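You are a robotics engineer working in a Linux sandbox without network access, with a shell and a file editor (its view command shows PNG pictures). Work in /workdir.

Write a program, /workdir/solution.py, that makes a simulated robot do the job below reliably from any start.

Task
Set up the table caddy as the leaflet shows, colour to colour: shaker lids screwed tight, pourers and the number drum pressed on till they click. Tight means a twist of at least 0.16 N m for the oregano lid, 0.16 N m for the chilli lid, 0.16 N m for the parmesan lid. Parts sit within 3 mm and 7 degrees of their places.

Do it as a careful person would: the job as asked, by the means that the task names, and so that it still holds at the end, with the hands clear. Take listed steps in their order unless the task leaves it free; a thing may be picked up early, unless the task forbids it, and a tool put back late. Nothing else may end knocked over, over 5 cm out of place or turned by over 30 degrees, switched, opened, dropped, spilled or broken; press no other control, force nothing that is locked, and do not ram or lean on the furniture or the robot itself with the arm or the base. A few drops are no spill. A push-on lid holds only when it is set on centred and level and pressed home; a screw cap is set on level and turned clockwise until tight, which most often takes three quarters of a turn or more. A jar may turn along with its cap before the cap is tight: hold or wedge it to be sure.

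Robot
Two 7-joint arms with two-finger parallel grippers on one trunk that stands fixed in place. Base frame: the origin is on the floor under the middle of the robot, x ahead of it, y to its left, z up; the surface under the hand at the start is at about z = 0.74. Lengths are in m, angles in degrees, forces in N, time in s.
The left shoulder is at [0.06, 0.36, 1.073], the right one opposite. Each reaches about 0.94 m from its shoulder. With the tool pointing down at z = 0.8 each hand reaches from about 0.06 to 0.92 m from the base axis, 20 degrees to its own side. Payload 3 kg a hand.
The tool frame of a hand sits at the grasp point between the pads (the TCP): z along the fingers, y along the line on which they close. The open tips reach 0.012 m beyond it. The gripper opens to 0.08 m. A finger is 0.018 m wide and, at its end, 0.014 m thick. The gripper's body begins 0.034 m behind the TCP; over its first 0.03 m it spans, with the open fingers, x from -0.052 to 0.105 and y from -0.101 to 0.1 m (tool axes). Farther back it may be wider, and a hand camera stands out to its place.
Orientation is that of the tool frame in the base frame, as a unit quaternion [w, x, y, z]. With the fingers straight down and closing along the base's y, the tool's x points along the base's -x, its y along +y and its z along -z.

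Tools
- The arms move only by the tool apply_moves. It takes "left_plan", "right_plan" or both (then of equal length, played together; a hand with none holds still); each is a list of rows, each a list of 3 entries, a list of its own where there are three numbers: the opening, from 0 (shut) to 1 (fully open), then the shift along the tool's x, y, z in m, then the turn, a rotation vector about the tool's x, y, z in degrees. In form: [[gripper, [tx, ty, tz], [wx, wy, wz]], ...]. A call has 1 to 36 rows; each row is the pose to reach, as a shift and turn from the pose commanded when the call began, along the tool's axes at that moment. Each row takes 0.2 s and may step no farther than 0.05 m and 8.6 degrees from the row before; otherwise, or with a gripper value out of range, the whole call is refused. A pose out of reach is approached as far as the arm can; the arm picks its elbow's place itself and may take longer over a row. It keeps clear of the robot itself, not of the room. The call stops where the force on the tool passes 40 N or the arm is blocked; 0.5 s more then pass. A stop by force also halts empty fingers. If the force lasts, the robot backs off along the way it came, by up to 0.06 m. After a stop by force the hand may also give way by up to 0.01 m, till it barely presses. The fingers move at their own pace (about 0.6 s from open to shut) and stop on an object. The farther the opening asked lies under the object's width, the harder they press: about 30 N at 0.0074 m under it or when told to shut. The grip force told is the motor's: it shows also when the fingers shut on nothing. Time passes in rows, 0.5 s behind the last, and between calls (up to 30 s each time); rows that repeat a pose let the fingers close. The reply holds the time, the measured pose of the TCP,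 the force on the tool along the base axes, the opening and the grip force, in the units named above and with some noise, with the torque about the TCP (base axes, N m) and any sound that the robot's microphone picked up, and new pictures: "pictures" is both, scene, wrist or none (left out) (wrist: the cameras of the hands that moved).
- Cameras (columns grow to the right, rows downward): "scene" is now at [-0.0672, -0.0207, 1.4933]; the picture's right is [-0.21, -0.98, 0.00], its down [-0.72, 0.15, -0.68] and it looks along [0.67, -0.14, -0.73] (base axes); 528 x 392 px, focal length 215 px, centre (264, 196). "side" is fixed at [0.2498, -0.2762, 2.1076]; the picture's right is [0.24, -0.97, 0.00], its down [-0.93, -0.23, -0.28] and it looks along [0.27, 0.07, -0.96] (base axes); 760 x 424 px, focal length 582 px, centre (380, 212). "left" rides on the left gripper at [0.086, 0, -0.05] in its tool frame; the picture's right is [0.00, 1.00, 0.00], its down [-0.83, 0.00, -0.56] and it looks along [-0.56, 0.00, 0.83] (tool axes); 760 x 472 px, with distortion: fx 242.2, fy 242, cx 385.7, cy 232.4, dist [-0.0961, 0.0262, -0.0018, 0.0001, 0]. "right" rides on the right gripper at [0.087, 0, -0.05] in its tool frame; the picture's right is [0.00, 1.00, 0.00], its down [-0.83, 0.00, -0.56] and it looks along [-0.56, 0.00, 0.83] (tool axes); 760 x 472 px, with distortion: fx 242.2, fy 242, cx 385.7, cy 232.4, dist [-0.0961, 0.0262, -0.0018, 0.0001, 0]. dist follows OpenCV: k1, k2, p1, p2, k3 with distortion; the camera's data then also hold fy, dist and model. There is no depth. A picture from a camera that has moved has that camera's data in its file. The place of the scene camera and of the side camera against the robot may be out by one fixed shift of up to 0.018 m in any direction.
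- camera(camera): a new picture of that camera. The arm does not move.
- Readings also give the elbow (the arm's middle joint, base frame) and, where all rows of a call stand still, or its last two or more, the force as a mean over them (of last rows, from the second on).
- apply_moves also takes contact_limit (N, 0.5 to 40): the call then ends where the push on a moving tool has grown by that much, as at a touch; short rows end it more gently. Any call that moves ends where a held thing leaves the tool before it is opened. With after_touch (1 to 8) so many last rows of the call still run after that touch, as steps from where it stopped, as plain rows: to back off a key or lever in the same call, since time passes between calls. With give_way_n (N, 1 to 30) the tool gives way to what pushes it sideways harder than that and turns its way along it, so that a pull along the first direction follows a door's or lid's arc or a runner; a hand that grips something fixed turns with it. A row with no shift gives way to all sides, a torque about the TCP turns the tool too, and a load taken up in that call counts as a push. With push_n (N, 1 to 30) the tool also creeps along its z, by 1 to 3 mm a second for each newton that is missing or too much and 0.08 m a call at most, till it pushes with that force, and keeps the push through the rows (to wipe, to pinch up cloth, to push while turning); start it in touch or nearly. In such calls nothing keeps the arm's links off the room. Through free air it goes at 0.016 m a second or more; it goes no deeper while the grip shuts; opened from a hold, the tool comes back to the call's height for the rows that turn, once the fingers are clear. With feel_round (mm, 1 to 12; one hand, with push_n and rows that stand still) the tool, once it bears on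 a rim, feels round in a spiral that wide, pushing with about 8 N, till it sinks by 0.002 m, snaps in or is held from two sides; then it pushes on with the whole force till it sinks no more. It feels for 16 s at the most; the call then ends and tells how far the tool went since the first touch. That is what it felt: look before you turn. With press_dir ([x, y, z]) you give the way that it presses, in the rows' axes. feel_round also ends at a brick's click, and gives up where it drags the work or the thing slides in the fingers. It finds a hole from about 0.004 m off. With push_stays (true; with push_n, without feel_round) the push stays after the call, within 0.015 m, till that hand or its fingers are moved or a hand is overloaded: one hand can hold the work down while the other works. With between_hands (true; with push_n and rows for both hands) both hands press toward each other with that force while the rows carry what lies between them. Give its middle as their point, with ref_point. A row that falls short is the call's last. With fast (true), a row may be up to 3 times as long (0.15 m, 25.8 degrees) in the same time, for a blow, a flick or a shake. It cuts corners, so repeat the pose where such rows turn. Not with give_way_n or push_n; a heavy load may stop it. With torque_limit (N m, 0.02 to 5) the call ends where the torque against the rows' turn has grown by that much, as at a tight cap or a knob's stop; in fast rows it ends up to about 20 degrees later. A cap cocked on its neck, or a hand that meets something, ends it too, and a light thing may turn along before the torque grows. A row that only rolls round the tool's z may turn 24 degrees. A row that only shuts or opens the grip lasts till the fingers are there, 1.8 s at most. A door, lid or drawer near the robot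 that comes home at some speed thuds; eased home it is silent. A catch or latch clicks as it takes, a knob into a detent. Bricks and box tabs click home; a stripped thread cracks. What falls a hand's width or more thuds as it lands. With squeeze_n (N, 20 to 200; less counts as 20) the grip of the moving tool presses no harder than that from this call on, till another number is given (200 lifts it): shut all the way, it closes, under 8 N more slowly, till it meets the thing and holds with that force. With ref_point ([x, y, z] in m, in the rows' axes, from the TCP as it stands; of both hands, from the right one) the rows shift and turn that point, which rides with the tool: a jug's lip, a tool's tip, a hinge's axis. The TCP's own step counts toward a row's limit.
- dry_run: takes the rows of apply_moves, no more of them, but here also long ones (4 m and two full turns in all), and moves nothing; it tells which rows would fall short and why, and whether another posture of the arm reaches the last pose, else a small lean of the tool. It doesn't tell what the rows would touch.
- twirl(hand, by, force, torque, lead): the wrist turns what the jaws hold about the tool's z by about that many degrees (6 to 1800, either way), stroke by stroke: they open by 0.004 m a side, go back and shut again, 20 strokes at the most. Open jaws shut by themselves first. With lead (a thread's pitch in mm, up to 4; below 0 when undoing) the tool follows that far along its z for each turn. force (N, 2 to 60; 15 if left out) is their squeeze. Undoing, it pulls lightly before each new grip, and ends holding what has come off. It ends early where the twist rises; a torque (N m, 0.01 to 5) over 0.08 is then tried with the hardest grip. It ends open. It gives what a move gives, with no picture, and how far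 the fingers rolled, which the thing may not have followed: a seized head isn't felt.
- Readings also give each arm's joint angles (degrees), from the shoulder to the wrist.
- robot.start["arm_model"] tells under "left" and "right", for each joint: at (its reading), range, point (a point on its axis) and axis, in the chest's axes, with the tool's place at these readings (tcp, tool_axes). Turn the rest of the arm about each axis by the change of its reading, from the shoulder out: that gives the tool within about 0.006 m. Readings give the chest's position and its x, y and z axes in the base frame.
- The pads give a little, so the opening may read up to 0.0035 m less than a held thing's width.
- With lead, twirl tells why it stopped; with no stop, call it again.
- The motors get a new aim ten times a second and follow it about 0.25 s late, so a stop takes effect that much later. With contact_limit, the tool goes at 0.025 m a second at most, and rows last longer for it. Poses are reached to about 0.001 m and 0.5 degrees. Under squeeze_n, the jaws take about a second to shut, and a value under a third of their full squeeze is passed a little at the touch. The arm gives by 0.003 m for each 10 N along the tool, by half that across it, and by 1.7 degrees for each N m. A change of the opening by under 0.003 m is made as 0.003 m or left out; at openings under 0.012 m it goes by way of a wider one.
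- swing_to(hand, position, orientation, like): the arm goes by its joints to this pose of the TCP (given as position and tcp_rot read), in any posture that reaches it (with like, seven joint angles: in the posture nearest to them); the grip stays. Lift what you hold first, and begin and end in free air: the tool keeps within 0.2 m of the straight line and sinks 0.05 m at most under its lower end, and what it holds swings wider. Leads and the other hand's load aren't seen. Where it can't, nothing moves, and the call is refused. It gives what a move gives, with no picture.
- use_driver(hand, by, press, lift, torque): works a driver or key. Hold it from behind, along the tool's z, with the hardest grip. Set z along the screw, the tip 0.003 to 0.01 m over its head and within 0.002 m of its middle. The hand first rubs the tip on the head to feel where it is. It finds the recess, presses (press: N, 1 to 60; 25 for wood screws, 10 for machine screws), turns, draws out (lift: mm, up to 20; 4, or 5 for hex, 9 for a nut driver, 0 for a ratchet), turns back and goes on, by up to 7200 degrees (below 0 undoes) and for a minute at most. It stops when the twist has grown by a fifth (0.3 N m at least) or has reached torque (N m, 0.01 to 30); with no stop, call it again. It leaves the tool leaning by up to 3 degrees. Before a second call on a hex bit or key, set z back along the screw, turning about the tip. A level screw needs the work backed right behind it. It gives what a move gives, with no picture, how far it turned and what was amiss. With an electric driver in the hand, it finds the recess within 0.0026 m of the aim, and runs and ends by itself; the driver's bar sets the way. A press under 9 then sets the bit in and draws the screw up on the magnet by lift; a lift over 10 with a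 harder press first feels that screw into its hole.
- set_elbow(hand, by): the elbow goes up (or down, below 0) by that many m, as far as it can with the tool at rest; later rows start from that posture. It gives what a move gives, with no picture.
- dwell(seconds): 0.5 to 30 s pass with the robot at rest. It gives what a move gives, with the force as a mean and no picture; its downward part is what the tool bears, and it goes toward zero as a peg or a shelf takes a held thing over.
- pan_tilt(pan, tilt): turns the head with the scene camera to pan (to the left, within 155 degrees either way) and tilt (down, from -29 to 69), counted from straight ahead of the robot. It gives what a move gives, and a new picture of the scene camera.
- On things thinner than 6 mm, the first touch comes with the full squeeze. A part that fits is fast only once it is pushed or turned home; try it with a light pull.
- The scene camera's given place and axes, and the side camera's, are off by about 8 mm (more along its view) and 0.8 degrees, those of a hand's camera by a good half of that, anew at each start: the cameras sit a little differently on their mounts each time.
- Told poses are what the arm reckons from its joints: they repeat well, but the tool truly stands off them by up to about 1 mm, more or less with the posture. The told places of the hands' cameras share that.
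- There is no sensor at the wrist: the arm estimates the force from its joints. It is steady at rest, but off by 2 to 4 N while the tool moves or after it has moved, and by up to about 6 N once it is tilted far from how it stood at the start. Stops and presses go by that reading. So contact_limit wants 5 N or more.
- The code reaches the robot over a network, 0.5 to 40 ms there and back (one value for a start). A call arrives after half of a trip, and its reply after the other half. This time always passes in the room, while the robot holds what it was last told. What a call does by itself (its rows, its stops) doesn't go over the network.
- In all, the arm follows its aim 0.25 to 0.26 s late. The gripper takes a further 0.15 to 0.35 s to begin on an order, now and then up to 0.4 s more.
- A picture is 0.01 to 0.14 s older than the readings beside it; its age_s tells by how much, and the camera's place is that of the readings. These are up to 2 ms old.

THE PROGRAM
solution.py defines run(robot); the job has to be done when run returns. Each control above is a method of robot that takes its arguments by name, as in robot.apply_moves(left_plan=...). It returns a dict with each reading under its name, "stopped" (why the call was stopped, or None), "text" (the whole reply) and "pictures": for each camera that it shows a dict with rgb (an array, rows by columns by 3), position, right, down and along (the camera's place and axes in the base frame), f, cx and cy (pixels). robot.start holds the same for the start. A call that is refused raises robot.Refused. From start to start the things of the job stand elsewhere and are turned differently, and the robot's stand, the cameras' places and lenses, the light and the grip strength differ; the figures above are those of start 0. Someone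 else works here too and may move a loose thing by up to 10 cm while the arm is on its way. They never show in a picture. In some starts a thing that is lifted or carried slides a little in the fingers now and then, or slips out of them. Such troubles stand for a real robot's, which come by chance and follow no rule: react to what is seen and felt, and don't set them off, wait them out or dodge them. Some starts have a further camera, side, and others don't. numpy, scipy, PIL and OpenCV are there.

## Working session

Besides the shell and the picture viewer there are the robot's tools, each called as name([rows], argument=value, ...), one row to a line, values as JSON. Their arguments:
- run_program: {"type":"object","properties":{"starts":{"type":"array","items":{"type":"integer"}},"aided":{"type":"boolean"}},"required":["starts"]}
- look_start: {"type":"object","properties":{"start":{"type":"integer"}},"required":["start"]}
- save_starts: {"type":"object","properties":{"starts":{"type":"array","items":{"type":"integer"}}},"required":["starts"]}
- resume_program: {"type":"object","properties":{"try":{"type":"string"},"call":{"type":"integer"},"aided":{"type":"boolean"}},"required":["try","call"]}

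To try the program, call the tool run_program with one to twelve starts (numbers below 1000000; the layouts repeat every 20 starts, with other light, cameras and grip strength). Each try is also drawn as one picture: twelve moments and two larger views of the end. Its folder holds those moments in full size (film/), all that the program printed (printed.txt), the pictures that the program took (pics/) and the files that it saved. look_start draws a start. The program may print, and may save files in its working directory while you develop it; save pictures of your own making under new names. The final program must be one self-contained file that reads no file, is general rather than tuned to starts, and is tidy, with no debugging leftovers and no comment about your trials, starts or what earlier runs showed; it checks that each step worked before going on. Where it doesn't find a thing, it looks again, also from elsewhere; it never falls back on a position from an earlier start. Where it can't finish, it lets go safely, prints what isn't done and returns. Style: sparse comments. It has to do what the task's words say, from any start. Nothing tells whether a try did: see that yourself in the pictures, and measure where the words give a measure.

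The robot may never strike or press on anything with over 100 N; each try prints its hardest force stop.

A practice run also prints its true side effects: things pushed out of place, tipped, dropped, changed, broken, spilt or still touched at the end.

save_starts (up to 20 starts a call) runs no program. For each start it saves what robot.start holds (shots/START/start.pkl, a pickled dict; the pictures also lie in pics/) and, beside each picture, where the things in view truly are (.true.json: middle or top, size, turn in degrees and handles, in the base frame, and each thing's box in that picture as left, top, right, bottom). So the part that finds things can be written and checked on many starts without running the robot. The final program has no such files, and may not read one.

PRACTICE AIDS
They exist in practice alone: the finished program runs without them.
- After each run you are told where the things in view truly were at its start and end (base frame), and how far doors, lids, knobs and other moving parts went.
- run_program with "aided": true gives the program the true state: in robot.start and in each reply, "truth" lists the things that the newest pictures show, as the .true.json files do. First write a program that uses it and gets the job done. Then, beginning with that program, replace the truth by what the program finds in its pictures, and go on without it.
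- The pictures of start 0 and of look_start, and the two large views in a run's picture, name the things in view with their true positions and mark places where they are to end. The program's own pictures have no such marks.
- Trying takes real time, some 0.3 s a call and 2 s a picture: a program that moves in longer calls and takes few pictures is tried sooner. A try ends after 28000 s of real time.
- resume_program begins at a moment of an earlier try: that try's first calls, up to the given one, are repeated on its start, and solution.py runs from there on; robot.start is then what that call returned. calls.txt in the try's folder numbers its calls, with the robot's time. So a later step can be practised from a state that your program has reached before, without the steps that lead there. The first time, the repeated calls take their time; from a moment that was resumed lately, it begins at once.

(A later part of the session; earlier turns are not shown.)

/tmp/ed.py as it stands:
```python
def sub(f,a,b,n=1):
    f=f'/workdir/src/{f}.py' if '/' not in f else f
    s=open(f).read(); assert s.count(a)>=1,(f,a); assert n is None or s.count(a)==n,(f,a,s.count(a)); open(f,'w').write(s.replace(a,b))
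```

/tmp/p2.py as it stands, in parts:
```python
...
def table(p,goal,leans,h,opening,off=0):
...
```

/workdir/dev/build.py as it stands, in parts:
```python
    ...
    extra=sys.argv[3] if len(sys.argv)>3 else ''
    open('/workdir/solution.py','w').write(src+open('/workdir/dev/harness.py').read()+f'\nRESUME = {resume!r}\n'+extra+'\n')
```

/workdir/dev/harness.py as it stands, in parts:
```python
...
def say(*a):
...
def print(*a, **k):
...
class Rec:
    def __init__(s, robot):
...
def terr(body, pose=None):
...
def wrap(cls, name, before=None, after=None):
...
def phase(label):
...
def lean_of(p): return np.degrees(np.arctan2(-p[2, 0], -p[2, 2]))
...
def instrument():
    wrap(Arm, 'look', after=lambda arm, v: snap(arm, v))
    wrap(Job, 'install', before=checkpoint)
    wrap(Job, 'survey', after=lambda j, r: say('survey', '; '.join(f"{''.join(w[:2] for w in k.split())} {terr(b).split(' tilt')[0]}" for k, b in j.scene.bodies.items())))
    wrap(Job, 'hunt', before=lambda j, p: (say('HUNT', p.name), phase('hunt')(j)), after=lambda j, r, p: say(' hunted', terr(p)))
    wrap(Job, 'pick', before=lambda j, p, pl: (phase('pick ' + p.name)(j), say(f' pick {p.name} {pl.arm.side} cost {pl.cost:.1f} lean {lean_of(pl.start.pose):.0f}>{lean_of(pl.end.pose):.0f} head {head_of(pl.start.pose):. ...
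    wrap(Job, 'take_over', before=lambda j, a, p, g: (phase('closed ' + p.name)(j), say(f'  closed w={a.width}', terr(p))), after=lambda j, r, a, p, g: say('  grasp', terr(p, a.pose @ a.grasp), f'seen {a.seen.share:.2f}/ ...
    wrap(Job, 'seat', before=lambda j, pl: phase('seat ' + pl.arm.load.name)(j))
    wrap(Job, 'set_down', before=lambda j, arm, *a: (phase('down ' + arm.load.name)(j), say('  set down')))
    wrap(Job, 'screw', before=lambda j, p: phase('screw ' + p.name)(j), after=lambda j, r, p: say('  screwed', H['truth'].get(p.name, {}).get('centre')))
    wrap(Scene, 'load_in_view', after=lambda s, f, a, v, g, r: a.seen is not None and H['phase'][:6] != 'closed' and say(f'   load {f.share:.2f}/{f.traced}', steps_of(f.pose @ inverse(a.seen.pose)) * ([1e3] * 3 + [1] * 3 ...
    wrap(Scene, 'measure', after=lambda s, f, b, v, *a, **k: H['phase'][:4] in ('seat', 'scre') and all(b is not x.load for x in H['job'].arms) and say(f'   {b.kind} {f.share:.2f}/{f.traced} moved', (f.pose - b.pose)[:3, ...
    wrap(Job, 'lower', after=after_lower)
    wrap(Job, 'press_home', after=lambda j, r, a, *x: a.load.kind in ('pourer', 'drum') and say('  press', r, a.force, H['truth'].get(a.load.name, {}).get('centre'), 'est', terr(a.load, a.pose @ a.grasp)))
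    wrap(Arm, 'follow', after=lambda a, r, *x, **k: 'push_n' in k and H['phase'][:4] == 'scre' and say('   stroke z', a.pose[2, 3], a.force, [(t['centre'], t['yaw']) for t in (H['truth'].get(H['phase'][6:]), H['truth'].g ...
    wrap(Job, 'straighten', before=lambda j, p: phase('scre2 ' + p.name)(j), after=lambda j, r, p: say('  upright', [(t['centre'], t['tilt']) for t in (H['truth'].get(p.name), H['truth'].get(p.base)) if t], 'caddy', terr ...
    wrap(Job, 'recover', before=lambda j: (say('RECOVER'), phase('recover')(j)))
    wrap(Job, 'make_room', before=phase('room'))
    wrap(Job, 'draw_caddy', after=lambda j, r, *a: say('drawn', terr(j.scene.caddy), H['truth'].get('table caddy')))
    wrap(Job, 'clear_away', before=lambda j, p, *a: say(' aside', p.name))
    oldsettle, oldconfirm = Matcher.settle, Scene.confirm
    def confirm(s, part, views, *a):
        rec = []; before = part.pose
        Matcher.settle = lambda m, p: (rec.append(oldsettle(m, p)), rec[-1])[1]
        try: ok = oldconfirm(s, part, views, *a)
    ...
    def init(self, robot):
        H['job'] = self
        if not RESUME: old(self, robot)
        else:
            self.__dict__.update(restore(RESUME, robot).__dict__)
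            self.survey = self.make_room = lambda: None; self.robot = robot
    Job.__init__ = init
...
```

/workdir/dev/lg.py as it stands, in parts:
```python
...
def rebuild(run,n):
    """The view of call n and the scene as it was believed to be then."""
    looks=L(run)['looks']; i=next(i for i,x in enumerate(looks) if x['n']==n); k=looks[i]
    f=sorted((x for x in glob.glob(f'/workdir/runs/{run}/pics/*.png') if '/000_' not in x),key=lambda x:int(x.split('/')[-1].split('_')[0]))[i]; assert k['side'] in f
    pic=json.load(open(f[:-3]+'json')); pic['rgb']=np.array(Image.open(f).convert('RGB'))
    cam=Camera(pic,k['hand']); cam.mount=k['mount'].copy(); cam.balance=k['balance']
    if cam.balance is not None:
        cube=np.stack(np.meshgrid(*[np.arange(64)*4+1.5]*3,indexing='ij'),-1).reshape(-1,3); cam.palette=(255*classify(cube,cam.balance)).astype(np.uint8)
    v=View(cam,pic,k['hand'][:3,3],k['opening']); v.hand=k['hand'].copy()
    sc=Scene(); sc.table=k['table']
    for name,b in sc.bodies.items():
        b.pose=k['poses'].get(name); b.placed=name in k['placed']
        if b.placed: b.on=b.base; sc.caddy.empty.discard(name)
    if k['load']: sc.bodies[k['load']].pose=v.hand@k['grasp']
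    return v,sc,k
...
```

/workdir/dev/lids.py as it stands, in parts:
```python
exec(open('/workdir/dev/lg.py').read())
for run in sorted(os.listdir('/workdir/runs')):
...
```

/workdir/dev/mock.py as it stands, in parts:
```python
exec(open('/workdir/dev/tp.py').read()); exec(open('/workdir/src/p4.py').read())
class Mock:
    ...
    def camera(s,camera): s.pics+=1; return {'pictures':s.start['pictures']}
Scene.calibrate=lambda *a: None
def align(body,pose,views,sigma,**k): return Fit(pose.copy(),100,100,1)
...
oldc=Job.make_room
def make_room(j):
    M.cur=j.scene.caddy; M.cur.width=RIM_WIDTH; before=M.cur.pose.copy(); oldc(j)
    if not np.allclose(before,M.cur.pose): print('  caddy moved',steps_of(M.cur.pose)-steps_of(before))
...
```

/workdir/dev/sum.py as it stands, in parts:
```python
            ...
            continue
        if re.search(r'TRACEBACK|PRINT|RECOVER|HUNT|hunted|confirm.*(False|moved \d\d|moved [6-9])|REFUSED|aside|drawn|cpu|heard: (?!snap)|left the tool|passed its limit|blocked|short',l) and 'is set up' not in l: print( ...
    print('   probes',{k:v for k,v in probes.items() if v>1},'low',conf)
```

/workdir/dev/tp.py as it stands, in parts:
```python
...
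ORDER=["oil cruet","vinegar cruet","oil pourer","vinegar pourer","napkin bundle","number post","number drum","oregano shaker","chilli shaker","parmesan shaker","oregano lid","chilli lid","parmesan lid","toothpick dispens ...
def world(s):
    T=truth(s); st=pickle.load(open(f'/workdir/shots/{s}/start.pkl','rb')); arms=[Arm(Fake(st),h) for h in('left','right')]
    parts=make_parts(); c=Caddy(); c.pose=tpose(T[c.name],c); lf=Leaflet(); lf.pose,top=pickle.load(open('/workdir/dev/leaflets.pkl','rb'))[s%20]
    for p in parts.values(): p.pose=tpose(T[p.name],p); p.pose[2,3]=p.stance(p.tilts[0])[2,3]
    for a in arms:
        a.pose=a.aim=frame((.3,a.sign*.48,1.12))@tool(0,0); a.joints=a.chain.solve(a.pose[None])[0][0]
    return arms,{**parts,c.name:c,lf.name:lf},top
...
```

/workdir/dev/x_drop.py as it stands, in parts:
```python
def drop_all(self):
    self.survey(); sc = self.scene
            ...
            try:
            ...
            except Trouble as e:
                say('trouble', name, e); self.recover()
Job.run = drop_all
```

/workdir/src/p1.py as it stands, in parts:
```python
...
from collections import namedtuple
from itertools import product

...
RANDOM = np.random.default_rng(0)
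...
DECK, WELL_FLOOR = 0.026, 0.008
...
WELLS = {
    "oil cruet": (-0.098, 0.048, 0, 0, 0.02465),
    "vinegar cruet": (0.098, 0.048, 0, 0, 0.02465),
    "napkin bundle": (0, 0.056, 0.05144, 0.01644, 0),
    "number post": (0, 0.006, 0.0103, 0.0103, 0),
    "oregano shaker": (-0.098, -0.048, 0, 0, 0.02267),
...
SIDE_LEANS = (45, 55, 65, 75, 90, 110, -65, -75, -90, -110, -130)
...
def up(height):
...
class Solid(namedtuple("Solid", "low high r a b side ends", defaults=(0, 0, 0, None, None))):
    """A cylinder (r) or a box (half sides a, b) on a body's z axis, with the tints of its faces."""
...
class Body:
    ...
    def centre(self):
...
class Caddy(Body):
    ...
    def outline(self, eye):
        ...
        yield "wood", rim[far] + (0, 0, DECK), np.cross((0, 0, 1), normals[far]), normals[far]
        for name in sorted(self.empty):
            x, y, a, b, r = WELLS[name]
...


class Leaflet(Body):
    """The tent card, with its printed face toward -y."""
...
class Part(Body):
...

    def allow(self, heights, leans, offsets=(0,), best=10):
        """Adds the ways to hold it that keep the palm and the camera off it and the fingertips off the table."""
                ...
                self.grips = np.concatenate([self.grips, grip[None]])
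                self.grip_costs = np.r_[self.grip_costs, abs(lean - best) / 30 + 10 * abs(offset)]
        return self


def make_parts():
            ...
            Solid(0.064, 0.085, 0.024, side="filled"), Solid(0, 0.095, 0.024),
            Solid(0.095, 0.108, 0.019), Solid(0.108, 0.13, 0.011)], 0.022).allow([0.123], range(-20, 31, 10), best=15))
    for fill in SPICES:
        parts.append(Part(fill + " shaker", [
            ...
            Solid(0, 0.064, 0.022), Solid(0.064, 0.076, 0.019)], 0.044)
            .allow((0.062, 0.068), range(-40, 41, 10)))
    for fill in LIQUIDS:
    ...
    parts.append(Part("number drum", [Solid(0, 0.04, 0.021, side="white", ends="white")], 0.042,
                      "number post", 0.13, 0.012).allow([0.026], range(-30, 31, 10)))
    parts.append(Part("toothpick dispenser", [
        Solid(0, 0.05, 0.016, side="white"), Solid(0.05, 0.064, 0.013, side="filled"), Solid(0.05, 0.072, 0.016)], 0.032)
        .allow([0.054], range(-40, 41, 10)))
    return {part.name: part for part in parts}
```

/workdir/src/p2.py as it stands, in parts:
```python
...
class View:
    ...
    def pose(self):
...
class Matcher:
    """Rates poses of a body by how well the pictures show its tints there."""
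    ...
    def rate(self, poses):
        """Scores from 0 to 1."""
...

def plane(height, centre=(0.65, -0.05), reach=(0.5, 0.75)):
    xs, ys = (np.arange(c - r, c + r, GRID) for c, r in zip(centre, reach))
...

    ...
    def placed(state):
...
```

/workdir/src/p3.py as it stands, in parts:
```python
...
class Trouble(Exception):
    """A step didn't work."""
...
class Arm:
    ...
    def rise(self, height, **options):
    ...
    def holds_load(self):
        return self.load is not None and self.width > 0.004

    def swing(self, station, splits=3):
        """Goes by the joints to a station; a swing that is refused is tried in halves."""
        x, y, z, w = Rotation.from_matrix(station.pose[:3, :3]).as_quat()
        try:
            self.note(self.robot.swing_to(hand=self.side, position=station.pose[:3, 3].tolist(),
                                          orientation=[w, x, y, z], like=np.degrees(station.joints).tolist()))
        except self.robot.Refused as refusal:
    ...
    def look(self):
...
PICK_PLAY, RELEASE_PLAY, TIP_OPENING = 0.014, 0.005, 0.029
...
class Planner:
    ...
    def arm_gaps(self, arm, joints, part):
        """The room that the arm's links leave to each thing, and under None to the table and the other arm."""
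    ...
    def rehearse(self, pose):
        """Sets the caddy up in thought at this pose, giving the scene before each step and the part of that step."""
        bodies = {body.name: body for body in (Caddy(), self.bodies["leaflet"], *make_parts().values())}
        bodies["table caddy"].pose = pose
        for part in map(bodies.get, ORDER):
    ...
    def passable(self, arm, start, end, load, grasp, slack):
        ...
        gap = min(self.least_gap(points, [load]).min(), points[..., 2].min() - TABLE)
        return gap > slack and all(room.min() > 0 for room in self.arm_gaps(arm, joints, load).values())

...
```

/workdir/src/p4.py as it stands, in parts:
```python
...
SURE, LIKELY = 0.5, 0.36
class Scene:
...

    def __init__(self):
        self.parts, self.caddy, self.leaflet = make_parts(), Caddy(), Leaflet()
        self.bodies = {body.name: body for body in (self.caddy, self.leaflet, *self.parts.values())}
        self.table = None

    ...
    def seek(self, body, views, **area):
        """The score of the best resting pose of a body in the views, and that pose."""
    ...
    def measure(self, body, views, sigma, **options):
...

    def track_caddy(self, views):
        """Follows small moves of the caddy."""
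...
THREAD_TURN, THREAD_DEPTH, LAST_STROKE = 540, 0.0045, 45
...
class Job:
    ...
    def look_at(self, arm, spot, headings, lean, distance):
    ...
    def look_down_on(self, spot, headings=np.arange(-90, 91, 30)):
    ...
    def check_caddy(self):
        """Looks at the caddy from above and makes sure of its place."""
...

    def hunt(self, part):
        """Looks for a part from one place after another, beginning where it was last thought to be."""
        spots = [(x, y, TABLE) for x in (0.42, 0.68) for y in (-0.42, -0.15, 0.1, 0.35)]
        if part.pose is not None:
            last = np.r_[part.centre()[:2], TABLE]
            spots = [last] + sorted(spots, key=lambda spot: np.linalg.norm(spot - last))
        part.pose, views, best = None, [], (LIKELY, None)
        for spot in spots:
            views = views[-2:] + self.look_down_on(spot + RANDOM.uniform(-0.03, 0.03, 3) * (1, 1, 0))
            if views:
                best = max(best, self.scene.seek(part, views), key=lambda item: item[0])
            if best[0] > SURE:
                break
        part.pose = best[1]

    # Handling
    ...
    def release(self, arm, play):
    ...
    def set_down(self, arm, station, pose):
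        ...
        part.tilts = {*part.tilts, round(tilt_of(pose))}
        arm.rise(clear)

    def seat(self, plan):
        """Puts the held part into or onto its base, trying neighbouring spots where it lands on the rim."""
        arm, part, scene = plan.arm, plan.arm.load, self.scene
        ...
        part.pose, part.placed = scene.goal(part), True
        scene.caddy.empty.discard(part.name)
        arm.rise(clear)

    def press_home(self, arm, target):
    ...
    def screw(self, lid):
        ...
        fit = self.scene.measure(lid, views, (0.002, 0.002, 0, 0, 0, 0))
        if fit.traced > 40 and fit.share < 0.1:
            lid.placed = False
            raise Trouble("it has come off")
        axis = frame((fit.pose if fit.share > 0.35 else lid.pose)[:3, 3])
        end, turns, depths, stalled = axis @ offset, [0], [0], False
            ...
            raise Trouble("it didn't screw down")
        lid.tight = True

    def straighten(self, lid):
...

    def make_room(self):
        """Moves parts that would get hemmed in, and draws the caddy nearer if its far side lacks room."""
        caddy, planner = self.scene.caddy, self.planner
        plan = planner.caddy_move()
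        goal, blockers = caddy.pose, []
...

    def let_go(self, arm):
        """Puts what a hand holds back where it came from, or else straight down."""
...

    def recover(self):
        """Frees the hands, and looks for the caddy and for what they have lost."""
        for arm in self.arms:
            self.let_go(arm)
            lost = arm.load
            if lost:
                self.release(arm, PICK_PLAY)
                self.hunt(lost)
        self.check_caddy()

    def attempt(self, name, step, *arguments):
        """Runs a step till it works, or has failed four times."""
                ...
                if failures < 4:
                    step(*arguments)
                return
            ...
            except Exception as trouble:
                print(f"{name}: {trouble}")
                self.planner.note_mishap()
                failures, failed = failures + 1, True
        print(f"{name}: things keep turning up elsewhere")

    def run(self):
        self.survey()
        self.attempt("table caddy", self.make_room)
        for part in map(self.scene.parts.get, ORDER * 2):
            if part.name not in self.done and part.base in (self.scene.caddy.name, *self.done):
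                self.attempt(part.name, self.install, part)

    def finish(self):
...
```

```bash
cd /workdir; cat > /tmp/e1.py <<'E'
exec(open('/tmp/ed.py').read())
sub('p1','def allow(self, heights, leans, offsets=(0,), best=10):','def allow(self, heights, leans, offsets=(0,), best=10, cost=0):')
sub('p1','np.r_[self.grip_costs, abs(lean - best)','np.r_[self.grip_costs, cost + abs(lean - best)')
sub('p1','''        return self


def make_parts''','''        return self

    def allow_fallen(self, *heights):
        """Adds grips from the side, for when it has fallen over."""
        return self.allow(heights, SIDE_LEANS, best=60, cost=8)


def make_parts''')
sub('p1','''Solid(0.108, 0.13, 0.011)], 0.022).allow([0.123], range(-20, 31, 10), best=15))''','''Solid(0.108, 0.13, 0.011)], 0.022)
            .allow([0.123], range(-20, 31, 10), best=15).allow_fallen(0.123))''')
sub('p1','.allow((0.062, 0.068), range(-40, 41, 10)))','.allow((0.062, 0.068), range(-40, 41, 10)).allow_fallen(0.04, 0.054))')
sub('p1','.allow([0.026], range(-30, 31, 10)))','.allow([0.026], range(-30, 31, 10)).allow_fallen(0.026))')
sub('p1','.allow([0.054], range(-40, 41, 10)))','.allow([0.054], range(-40, 41, 10)).allow_fallen(0.036, 0.054))')
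sub('p2','def plane(height, centre=(0.65, -0.05), reach=(0.5, 0.75)):','def plane(height, centre=(0.58, -0.05), reach=(0.4, 0.75)):')
sub('p3','''        return gap > slack and all(room.min() > 0 for room in self.arm_gaps(arm, joints, load).values())''',
'''        return gap > slack and all(room.min() >= min(room[0], 0) for room in self.arm_gaps(arm, joints, load).values())''')
sub('p4','''    def track_caddy(self, views):''','''    def shows(self, part, views):
        """Whether the views show a placed part in its place."""
        fit = self.measure(part, views, (0.002, 0.002, 0.002, 0, 0, 0), reaches=(4, 2))
        return fit.traced > 20 and max(fit.share, Matcher(part, views).rate(fit.pose[None])[0]) > 0.45

    def track_caddy(self, views):''')
sub('p4','''    def hunt(self, part):
        """Looks for a part from one place after another, beginning where it was last thought to be."""
''','''    def hunt(self, part, least=LIKELY):
        """Looks for a part, upright or fallen, from one place after another, beginning where it last was."""
''')
sub('p4','''            spots = [last] + sorted(spots, key=lambda spot: np.linalg.norm(spot - last))
        part.pose, views, best = None, [], (LIKELY, None)
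        for spot in spots:
            views = views[-2:] + self.look_down_on(spot + RANDOM.uniform(-0.03, 0.03, 3) * (1, 1, 0))
            if views:
                best = max(best, self.scene.seek(part, views), key=lambda item: item[0])
            if best[0] > SURE:
                break
        part.pose = best[1]
''','''            spots = [last, last] + sorted(spots, key=lambda spot: np.linalg.norm(spot - last))
        part.pose, part.tilts, views, best = None, {*part.tilts, 0, 90}, [], (least, None)
        for spot, headings in zip(spots, cycle(((-30, 0, 30), (-90, -60, 60, 90)))):
            views = views[-2:] + self.look_down_on(spot + RANDOM.uniform(-0.03, 0.03, 3) * (1, 1, 0), headings)
            if len(views) > 1:
                best = max(best, self.scene.seek(part, views), key=lambda item: item[0])
            if best[1] is not None and best[0] > SURE:
                break
        part.pose = best[1]

    def review(self, part, views):
        """Tells whether a placed part is in its place. One that isn't seen there is looked for on the table."""
        if not self.scene.shows(part, views) and not self.scene.shows(part, self.look_down_on(part.centre())):
            place = part.pose
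            self.hunt(part, SURE)
            if part.pose is None:
                part.pose = place
            else:
                part.placed = part.tight = False
                self.done.discard(part.name)
        return part.placed
''')
sub('p1','from itertools import product','from itertools import cycle, product')
sub('p4','''        scene.caddy.empty.discard(part.name)
        arm.rise(clear)
''','''        arm.rise(clear)
        if not self.review(part, [arm.look()]):
            raise Trouble("it didn't stay in its place")
''')
sub('p1','''    def __init__(self):
        super().__init__("table caddy", [Solid(0, DECK, a=0.135, b=0.084, side="wood")], turns=1)
        self.empty = set(WELLS)
''','''    def __init__(self, parts):
        super().__init__("table caddy", [Solid(0, DECK, a=0.135, b=0.084, side="wood")], turns=1)
        self.parts = parts

    @property
    def empty(self):
        return [name for name in WELLS if not self.parts[name].placed]
''')
sub('p1','for name in sorted(self.empty):','for name in self.empty:')
sub('p3','''        bodies = {body.name: body for body in (Caddy(), self.bodies["leaflet"], *make_parts().values())}
''','''        parts = make_parts()
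        bodies = {body.name: body for body in (Caddy(parts), self.bodies["leaflet"], *parts.values())}
''')
sub('p4','''        self.parts, self.caddy, self.leaflet = make_parts(), Caddy(), Leaflet()
''','''        self.parts = make_parts()
        self.caddy, self.leaflet = Caddy(self.parts), Leaflet()
''')
sub('p4','''        if fit.traced > 40 and fit.share < 0.1:
            lid.placed = False
            raise Trouble("it has come off")
''','')
sub('p4','''        lid.tight = True
''','''        lid.pose, lid.tight = up(-THREAD_DEPTH) @ lid.pose, True
''')
sub('p4','''    def recover(self):
        """Frees the hands, and looks for the caddy and for what they have lost."""
        for arm in self.arms:
            self.let_go(arm)
            lost = arm.load
            if lost:
                self.release(arm, PICK_PLAY)
                self.hunt(lost)
        self.check_caddy()

    def attempt(self, name, step, *arguments):''','''    def recover(self, body):
        """Frees the hands, and looks for the caddy, for the body and for whatever they have lost."""
        doubtful = {body} if body.loose else set()
        for arm in self.arms:
            self.let_go(arm)
            if arm.load:
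                doubtful.add(arm.load)
                self.release(arm, PICK_PLAY)
        views = self.check_caddy()
        if body.placed:
            self.review(body, views)
        for part in doubtful:
            self.hunt(part)

    def attempt(self, step, body):''')
sub('p4','self.recover()','self.recover(body)')
sub('p4','step(*arguments)','step(body)')
sub('p4','print(f"{name}: {trouble}")','print(f"{body.name}: {trouble}")')
sub('p4','print(f"{name}: things keep','print(f"{body.name}: things keep')
sub('p4','''        self.attempt("table caddy", self.make_room)
        for part in map(self.scene.parts.get, ORDER * 2):
            if part.name not in self.done and part.base in (self.scene.caddy.name, *self.done):
                self.attempt(part.name, self.install, part)
''','''        self.attempt(self.make_room, self.scene.caddy)
        for _ in range(2):
            for part in map(self.scene.parts.get, ORDER):
                if part.name not in self.done and part.base in (self.scene.caddy.name, *self.done):
                    self.attempt(self.install, part)
            self.attempt(self.inspect, self.scene.caddy)
            if len(self.done) == len(ORDER):
                return
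''')
sub('p4','''    def let_go(self, arm):''','''    def inspect(self, caddy):
        """Looks over all that has been placed."""
        views = self.check_caddy()
        for arm in self.arms:
            views += self.look_at(arm, caddy.centre() + (0, 0, 0.05), -arm.sign * np.array([45, 60, 75]), 10, 0.35)
        for part in self.scene.parts.values():
            if part.placed:
                self.review(part, views)

    def let_go(self, arm):''')
sub('p4','''    def make_room(self):
        """Moves parts that would get hemmed in, and draws the caddy nearer if its far side lacks room."""
        caddy, planner = self.scene.caddy, self.planner
''','''    def make_room(self, caddy):
        """Moves parts that would get hemmed in, and draws the caddy nearer if its far side lacks room."""
        planner = self.planner
''')
H='/workdir/dev/harness.py'
sub(H,"wrap(Job, 'hunt', before=lambda j, p: (say('HUNT', p.name), phase('hunt')(j)), after=lambda j, r, p: say(' hunted', terr(p)))","wrap(Job, 'hunt', before=lambda j, p, *a: (say('HUNT', p.name), phase('hunt')(j)), after=lambda j, r, p, *a: say(' hunted', terr(p)))\n    wrap(Scene, 'shows', before=phase('review'), after=lambda s, r, p, v: r or say(' UNSEEN', p.name, len(v)))")
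sub(H,"before=lambda j: (say('RECOVER')","before=lambda j, b: (say('RECOVER')")
sub(H,"self.survey = self.make_room = lambda: None","self.survey = self.make_room = lambda *a: None")
sub('/workdir/dev/sum.py',"TRACEBACK|","TRACEBACK|UNSEEN|")
sub('/workdir/dev/lg.py',"        if b.placed: b.on=b.base; sc.caddy.empty.discard(name)\n","")
sub('/workdir/dev/tp.py',"c=Caddy()","c=Caddy(parts)")
sub('/workdir/dev/mock.py',"def make_room(j):","def make_room(j,c):")
sub('/workdir/dev/mock.py',"oldc(j)","oldc(j,c)")
sub('/workdir/dev/mock.py',"Scene.calibrate=","Scene.shows=lambda *a: True\nScene.calibrate=")
E
python3 /tmp/e1.py; python3 dev/mock.py 3 16; python3 - <<'E'
exec(open('/workdir/dev/tp.py').read())
for p in make_parts().values(): print(p.name,len(p.grips),[(round(g[2,3],3),round(g[0,3],3),round(lean_of(g))) for g,c in zip(p.grips,p.grip_costs) if c>7])
E
```

```text
3 missing [] 533s calls 355 pics 93 picks 14 worst (0.0024999999441206455, 'napkin bundle', 'vinegar pourer') cpu 12
  caddy moved [ -0.044  -0.     -0.     -0.     -0.    -24.   ]
16 missing [] 679s calls 458 pics 115 picks 19 worst (0.0024999999441206455, 'parmesan shaker', 'chilli shaker') cpu 36
napkin bundle 60 []
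oregano lid 8 []
chilli lid 8 []
parmesan lid 8 []
oil cruet 15 [(np.float64(0.123), np.float64(-0.006), 45), (np.float64(0.123), np.float64(-0.006), 55), (np.float64(0.123), np.float64(-0.006), 65), (np.float64(0.123), np.float64(-0.005), 75), (np.float64(0.123), np.float64(-0.003), 90), (np.float64(0.123), np.float64(0.006), -65), (np.float64(0.123), np.float64(0.005), -75), (np.float64(0.123), np.float64(0.003), -90), (np.float64(0.123), np.float64(0.005), -110)]
vinegar cruet 15 [(np.float64(0.123), np.float64(-0.006), 45), (np.float64(0.123), np.float64(-0.006), 55), (np.float64(0.123), np.float64(-0.006), 65), (np.float64(0.123), np.float64(-0.005), 75), (np.float64(0.123), np.float64(-0.003), 90), (np.float64(0.123), np.float64(0.006), -65), (np.float64(0.123), np.float64(0.005), -75), (np.float64(0.123), np.float64(0.003), -90), (np.float64(0.123), np.float64(0.005), -110)]
oregano shaker 36 [(np.float64(0.04), np.float64(0.0), 65), (np.float64(0.04), np.float64(0.0), 75), (np.float64(0.04), np.float64(0.0), 90), (np.float64(0.04), np.float64(0.0), 110), (np.float64(0.04), np.float64(0.0), -65), (np.float64(0.04), np.float64(0.0), -75), (np.float64(0.04), np.float64(0.0), -90), (np.float64(0.04), np.float64(0.0), -110), (np.float64(0.054), np.float64(0.0), 45), (np.float64(0.054), np.float64(0.0), 55), (np.float64(0.054), np.float64(0.0), 65), (np.float64(0.054), np.float64(0.0), 75), (np.float64(0.054), np.float64(0.0), 90), (np.float64(0.054), np.float64(0.0), 110), (np.float64(0.054), np.float64(0.0), -65), (np.float64(0.054), np.float64(0.0), -75), (np.float64(0.054), np.float64(0.0), -90), (np.float64(0.054), np.float64(0.0), -110)]
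chilli shaker 36 [(np.float64(0.04), np.float64(0.0), 65), (np.float64(0.04), np.float64(0.0), 75), (np.float64(0.04), np.float64(0.0), 90), (np.float64(0.04), np.float64(0.0), 110), (np.float64(0.04), np.float64(0.0), -65), (np.float64(0.04), np.float64(0.0), -75), (np.float64(0.04), np.float64(0.0), -90), (np.float64(0.04), np.float64(0.0), -110), (np.float64(0.054), np.float64(0.0), 45), (np.float64(0.054), np.float64(0.0), 55), (np.float64(0.054), np.float64(0.0), 65), (np.float64(0.054), np.float64(0.0), 75), (np.float64(0.054), np.float64(0.0), 90), (np.float64(0.054), np.float64(0.0), 110), (np.float64(0.054), np.float64(0.0), -65), (np.float64(0.054), np.float64(0.0), -75), (np.float64(0.054), np.float64(0.0), -90), (np.float64(0.054), np.float64(0.0), -110)]
parmesan shaker 36 [(np.float64(0.04), np.float64(0.0), 65), (np.float64(0.04), np.float64(0.0), 75), (np.float64(0.04), np.float64(0.0), 90), (np.float64(0.04), np.float64(0.0), 110), (np.float64(0.04), np.float64(0.0), -65), (np.float64(0.04), np.float64(0.0), -75), (np.float64(0.04), np.float64(0.0), -90), (np.float64(0.04), np.float64(0.0), -110), (np.float64(0.054), np.float64(0.0), 45), (np.float64(0.054), np.float64(0.0), 55), (np.float64(0.054), np.float64(0.0), 65), (np.float64(0.054), np.float64(0.0), 75), (np.float64(0.054), np.float64(0.0), 90), (np.float64(0.054), np.float64(0.0), 110), (np.float64(0.054), np.float64(0.0), -65), (np.float64(0.054), np.float64(0.0), -75), (np.float64(0.054), np.float64(0.0), -90), (np.float64(0.054), np.float64(0.0), -110)]
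oil pourer 11 []
vinegar pourer 11 []
number post 62 []
number drum 18 [(np.float64(0.026), np.float64(0.0), 45), (np.float64(0.026), np.float64(0.0), 55), (np.float64(0.026), np.float64(0.0), 65), (np.float64(0.026), np.float64(0.0), 75), (np.float64(0.026), np.float64(0.0), 90), (np.float64(0.026), np.float64(0.0), 110), (np.float64(0.026), np.float64(0.0), -65), (np.float64(0.026), np.float64(0.0), -75), (np.float64(0.026), np.float64(0.0), -90), (np.float64(0.026), np.float64(0.0), -110), (np.float64(0.026), np.float64(0.0), -130)]
toothpick dispenser 27 [(np.float64(0.036), np.float64(-0.001), 65), (np.float64(0.036), np.float64(0.0), 75), (np.float64(0.036), np.float64(0.0), 90), (np.float64(0.036), np.float64(-0.0), 110), (np.float64(0.036), np.float64(0.001), -65), (np.float64(0.036), np.float64(0.0), -75), (np.float64(0.036), np.float64(0.0), -90), (np.float64(0.036), np.float64(0.0), -110), (np.float64(0.054), np.float64(-0.001), 45), (np.float64(0.054), np.float64(-0.001), 55), (np.float64(0.054), np.float64(-0.001), 65), (np.float64(0.054), np.float64(0.0), 75), (np.float64(0.054), np.float64(0.0), 90), (np.float64(0.054), np.float64(-0.0), 110), (np.float64(0.054), np.float64(0.001), -65), (np.float64(0.054), np.float64(0.0), -75), (np.float64(0.054), np.float64(0.0), -90), (np.float64(0.054), np.float64(0.0), -110)]
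```

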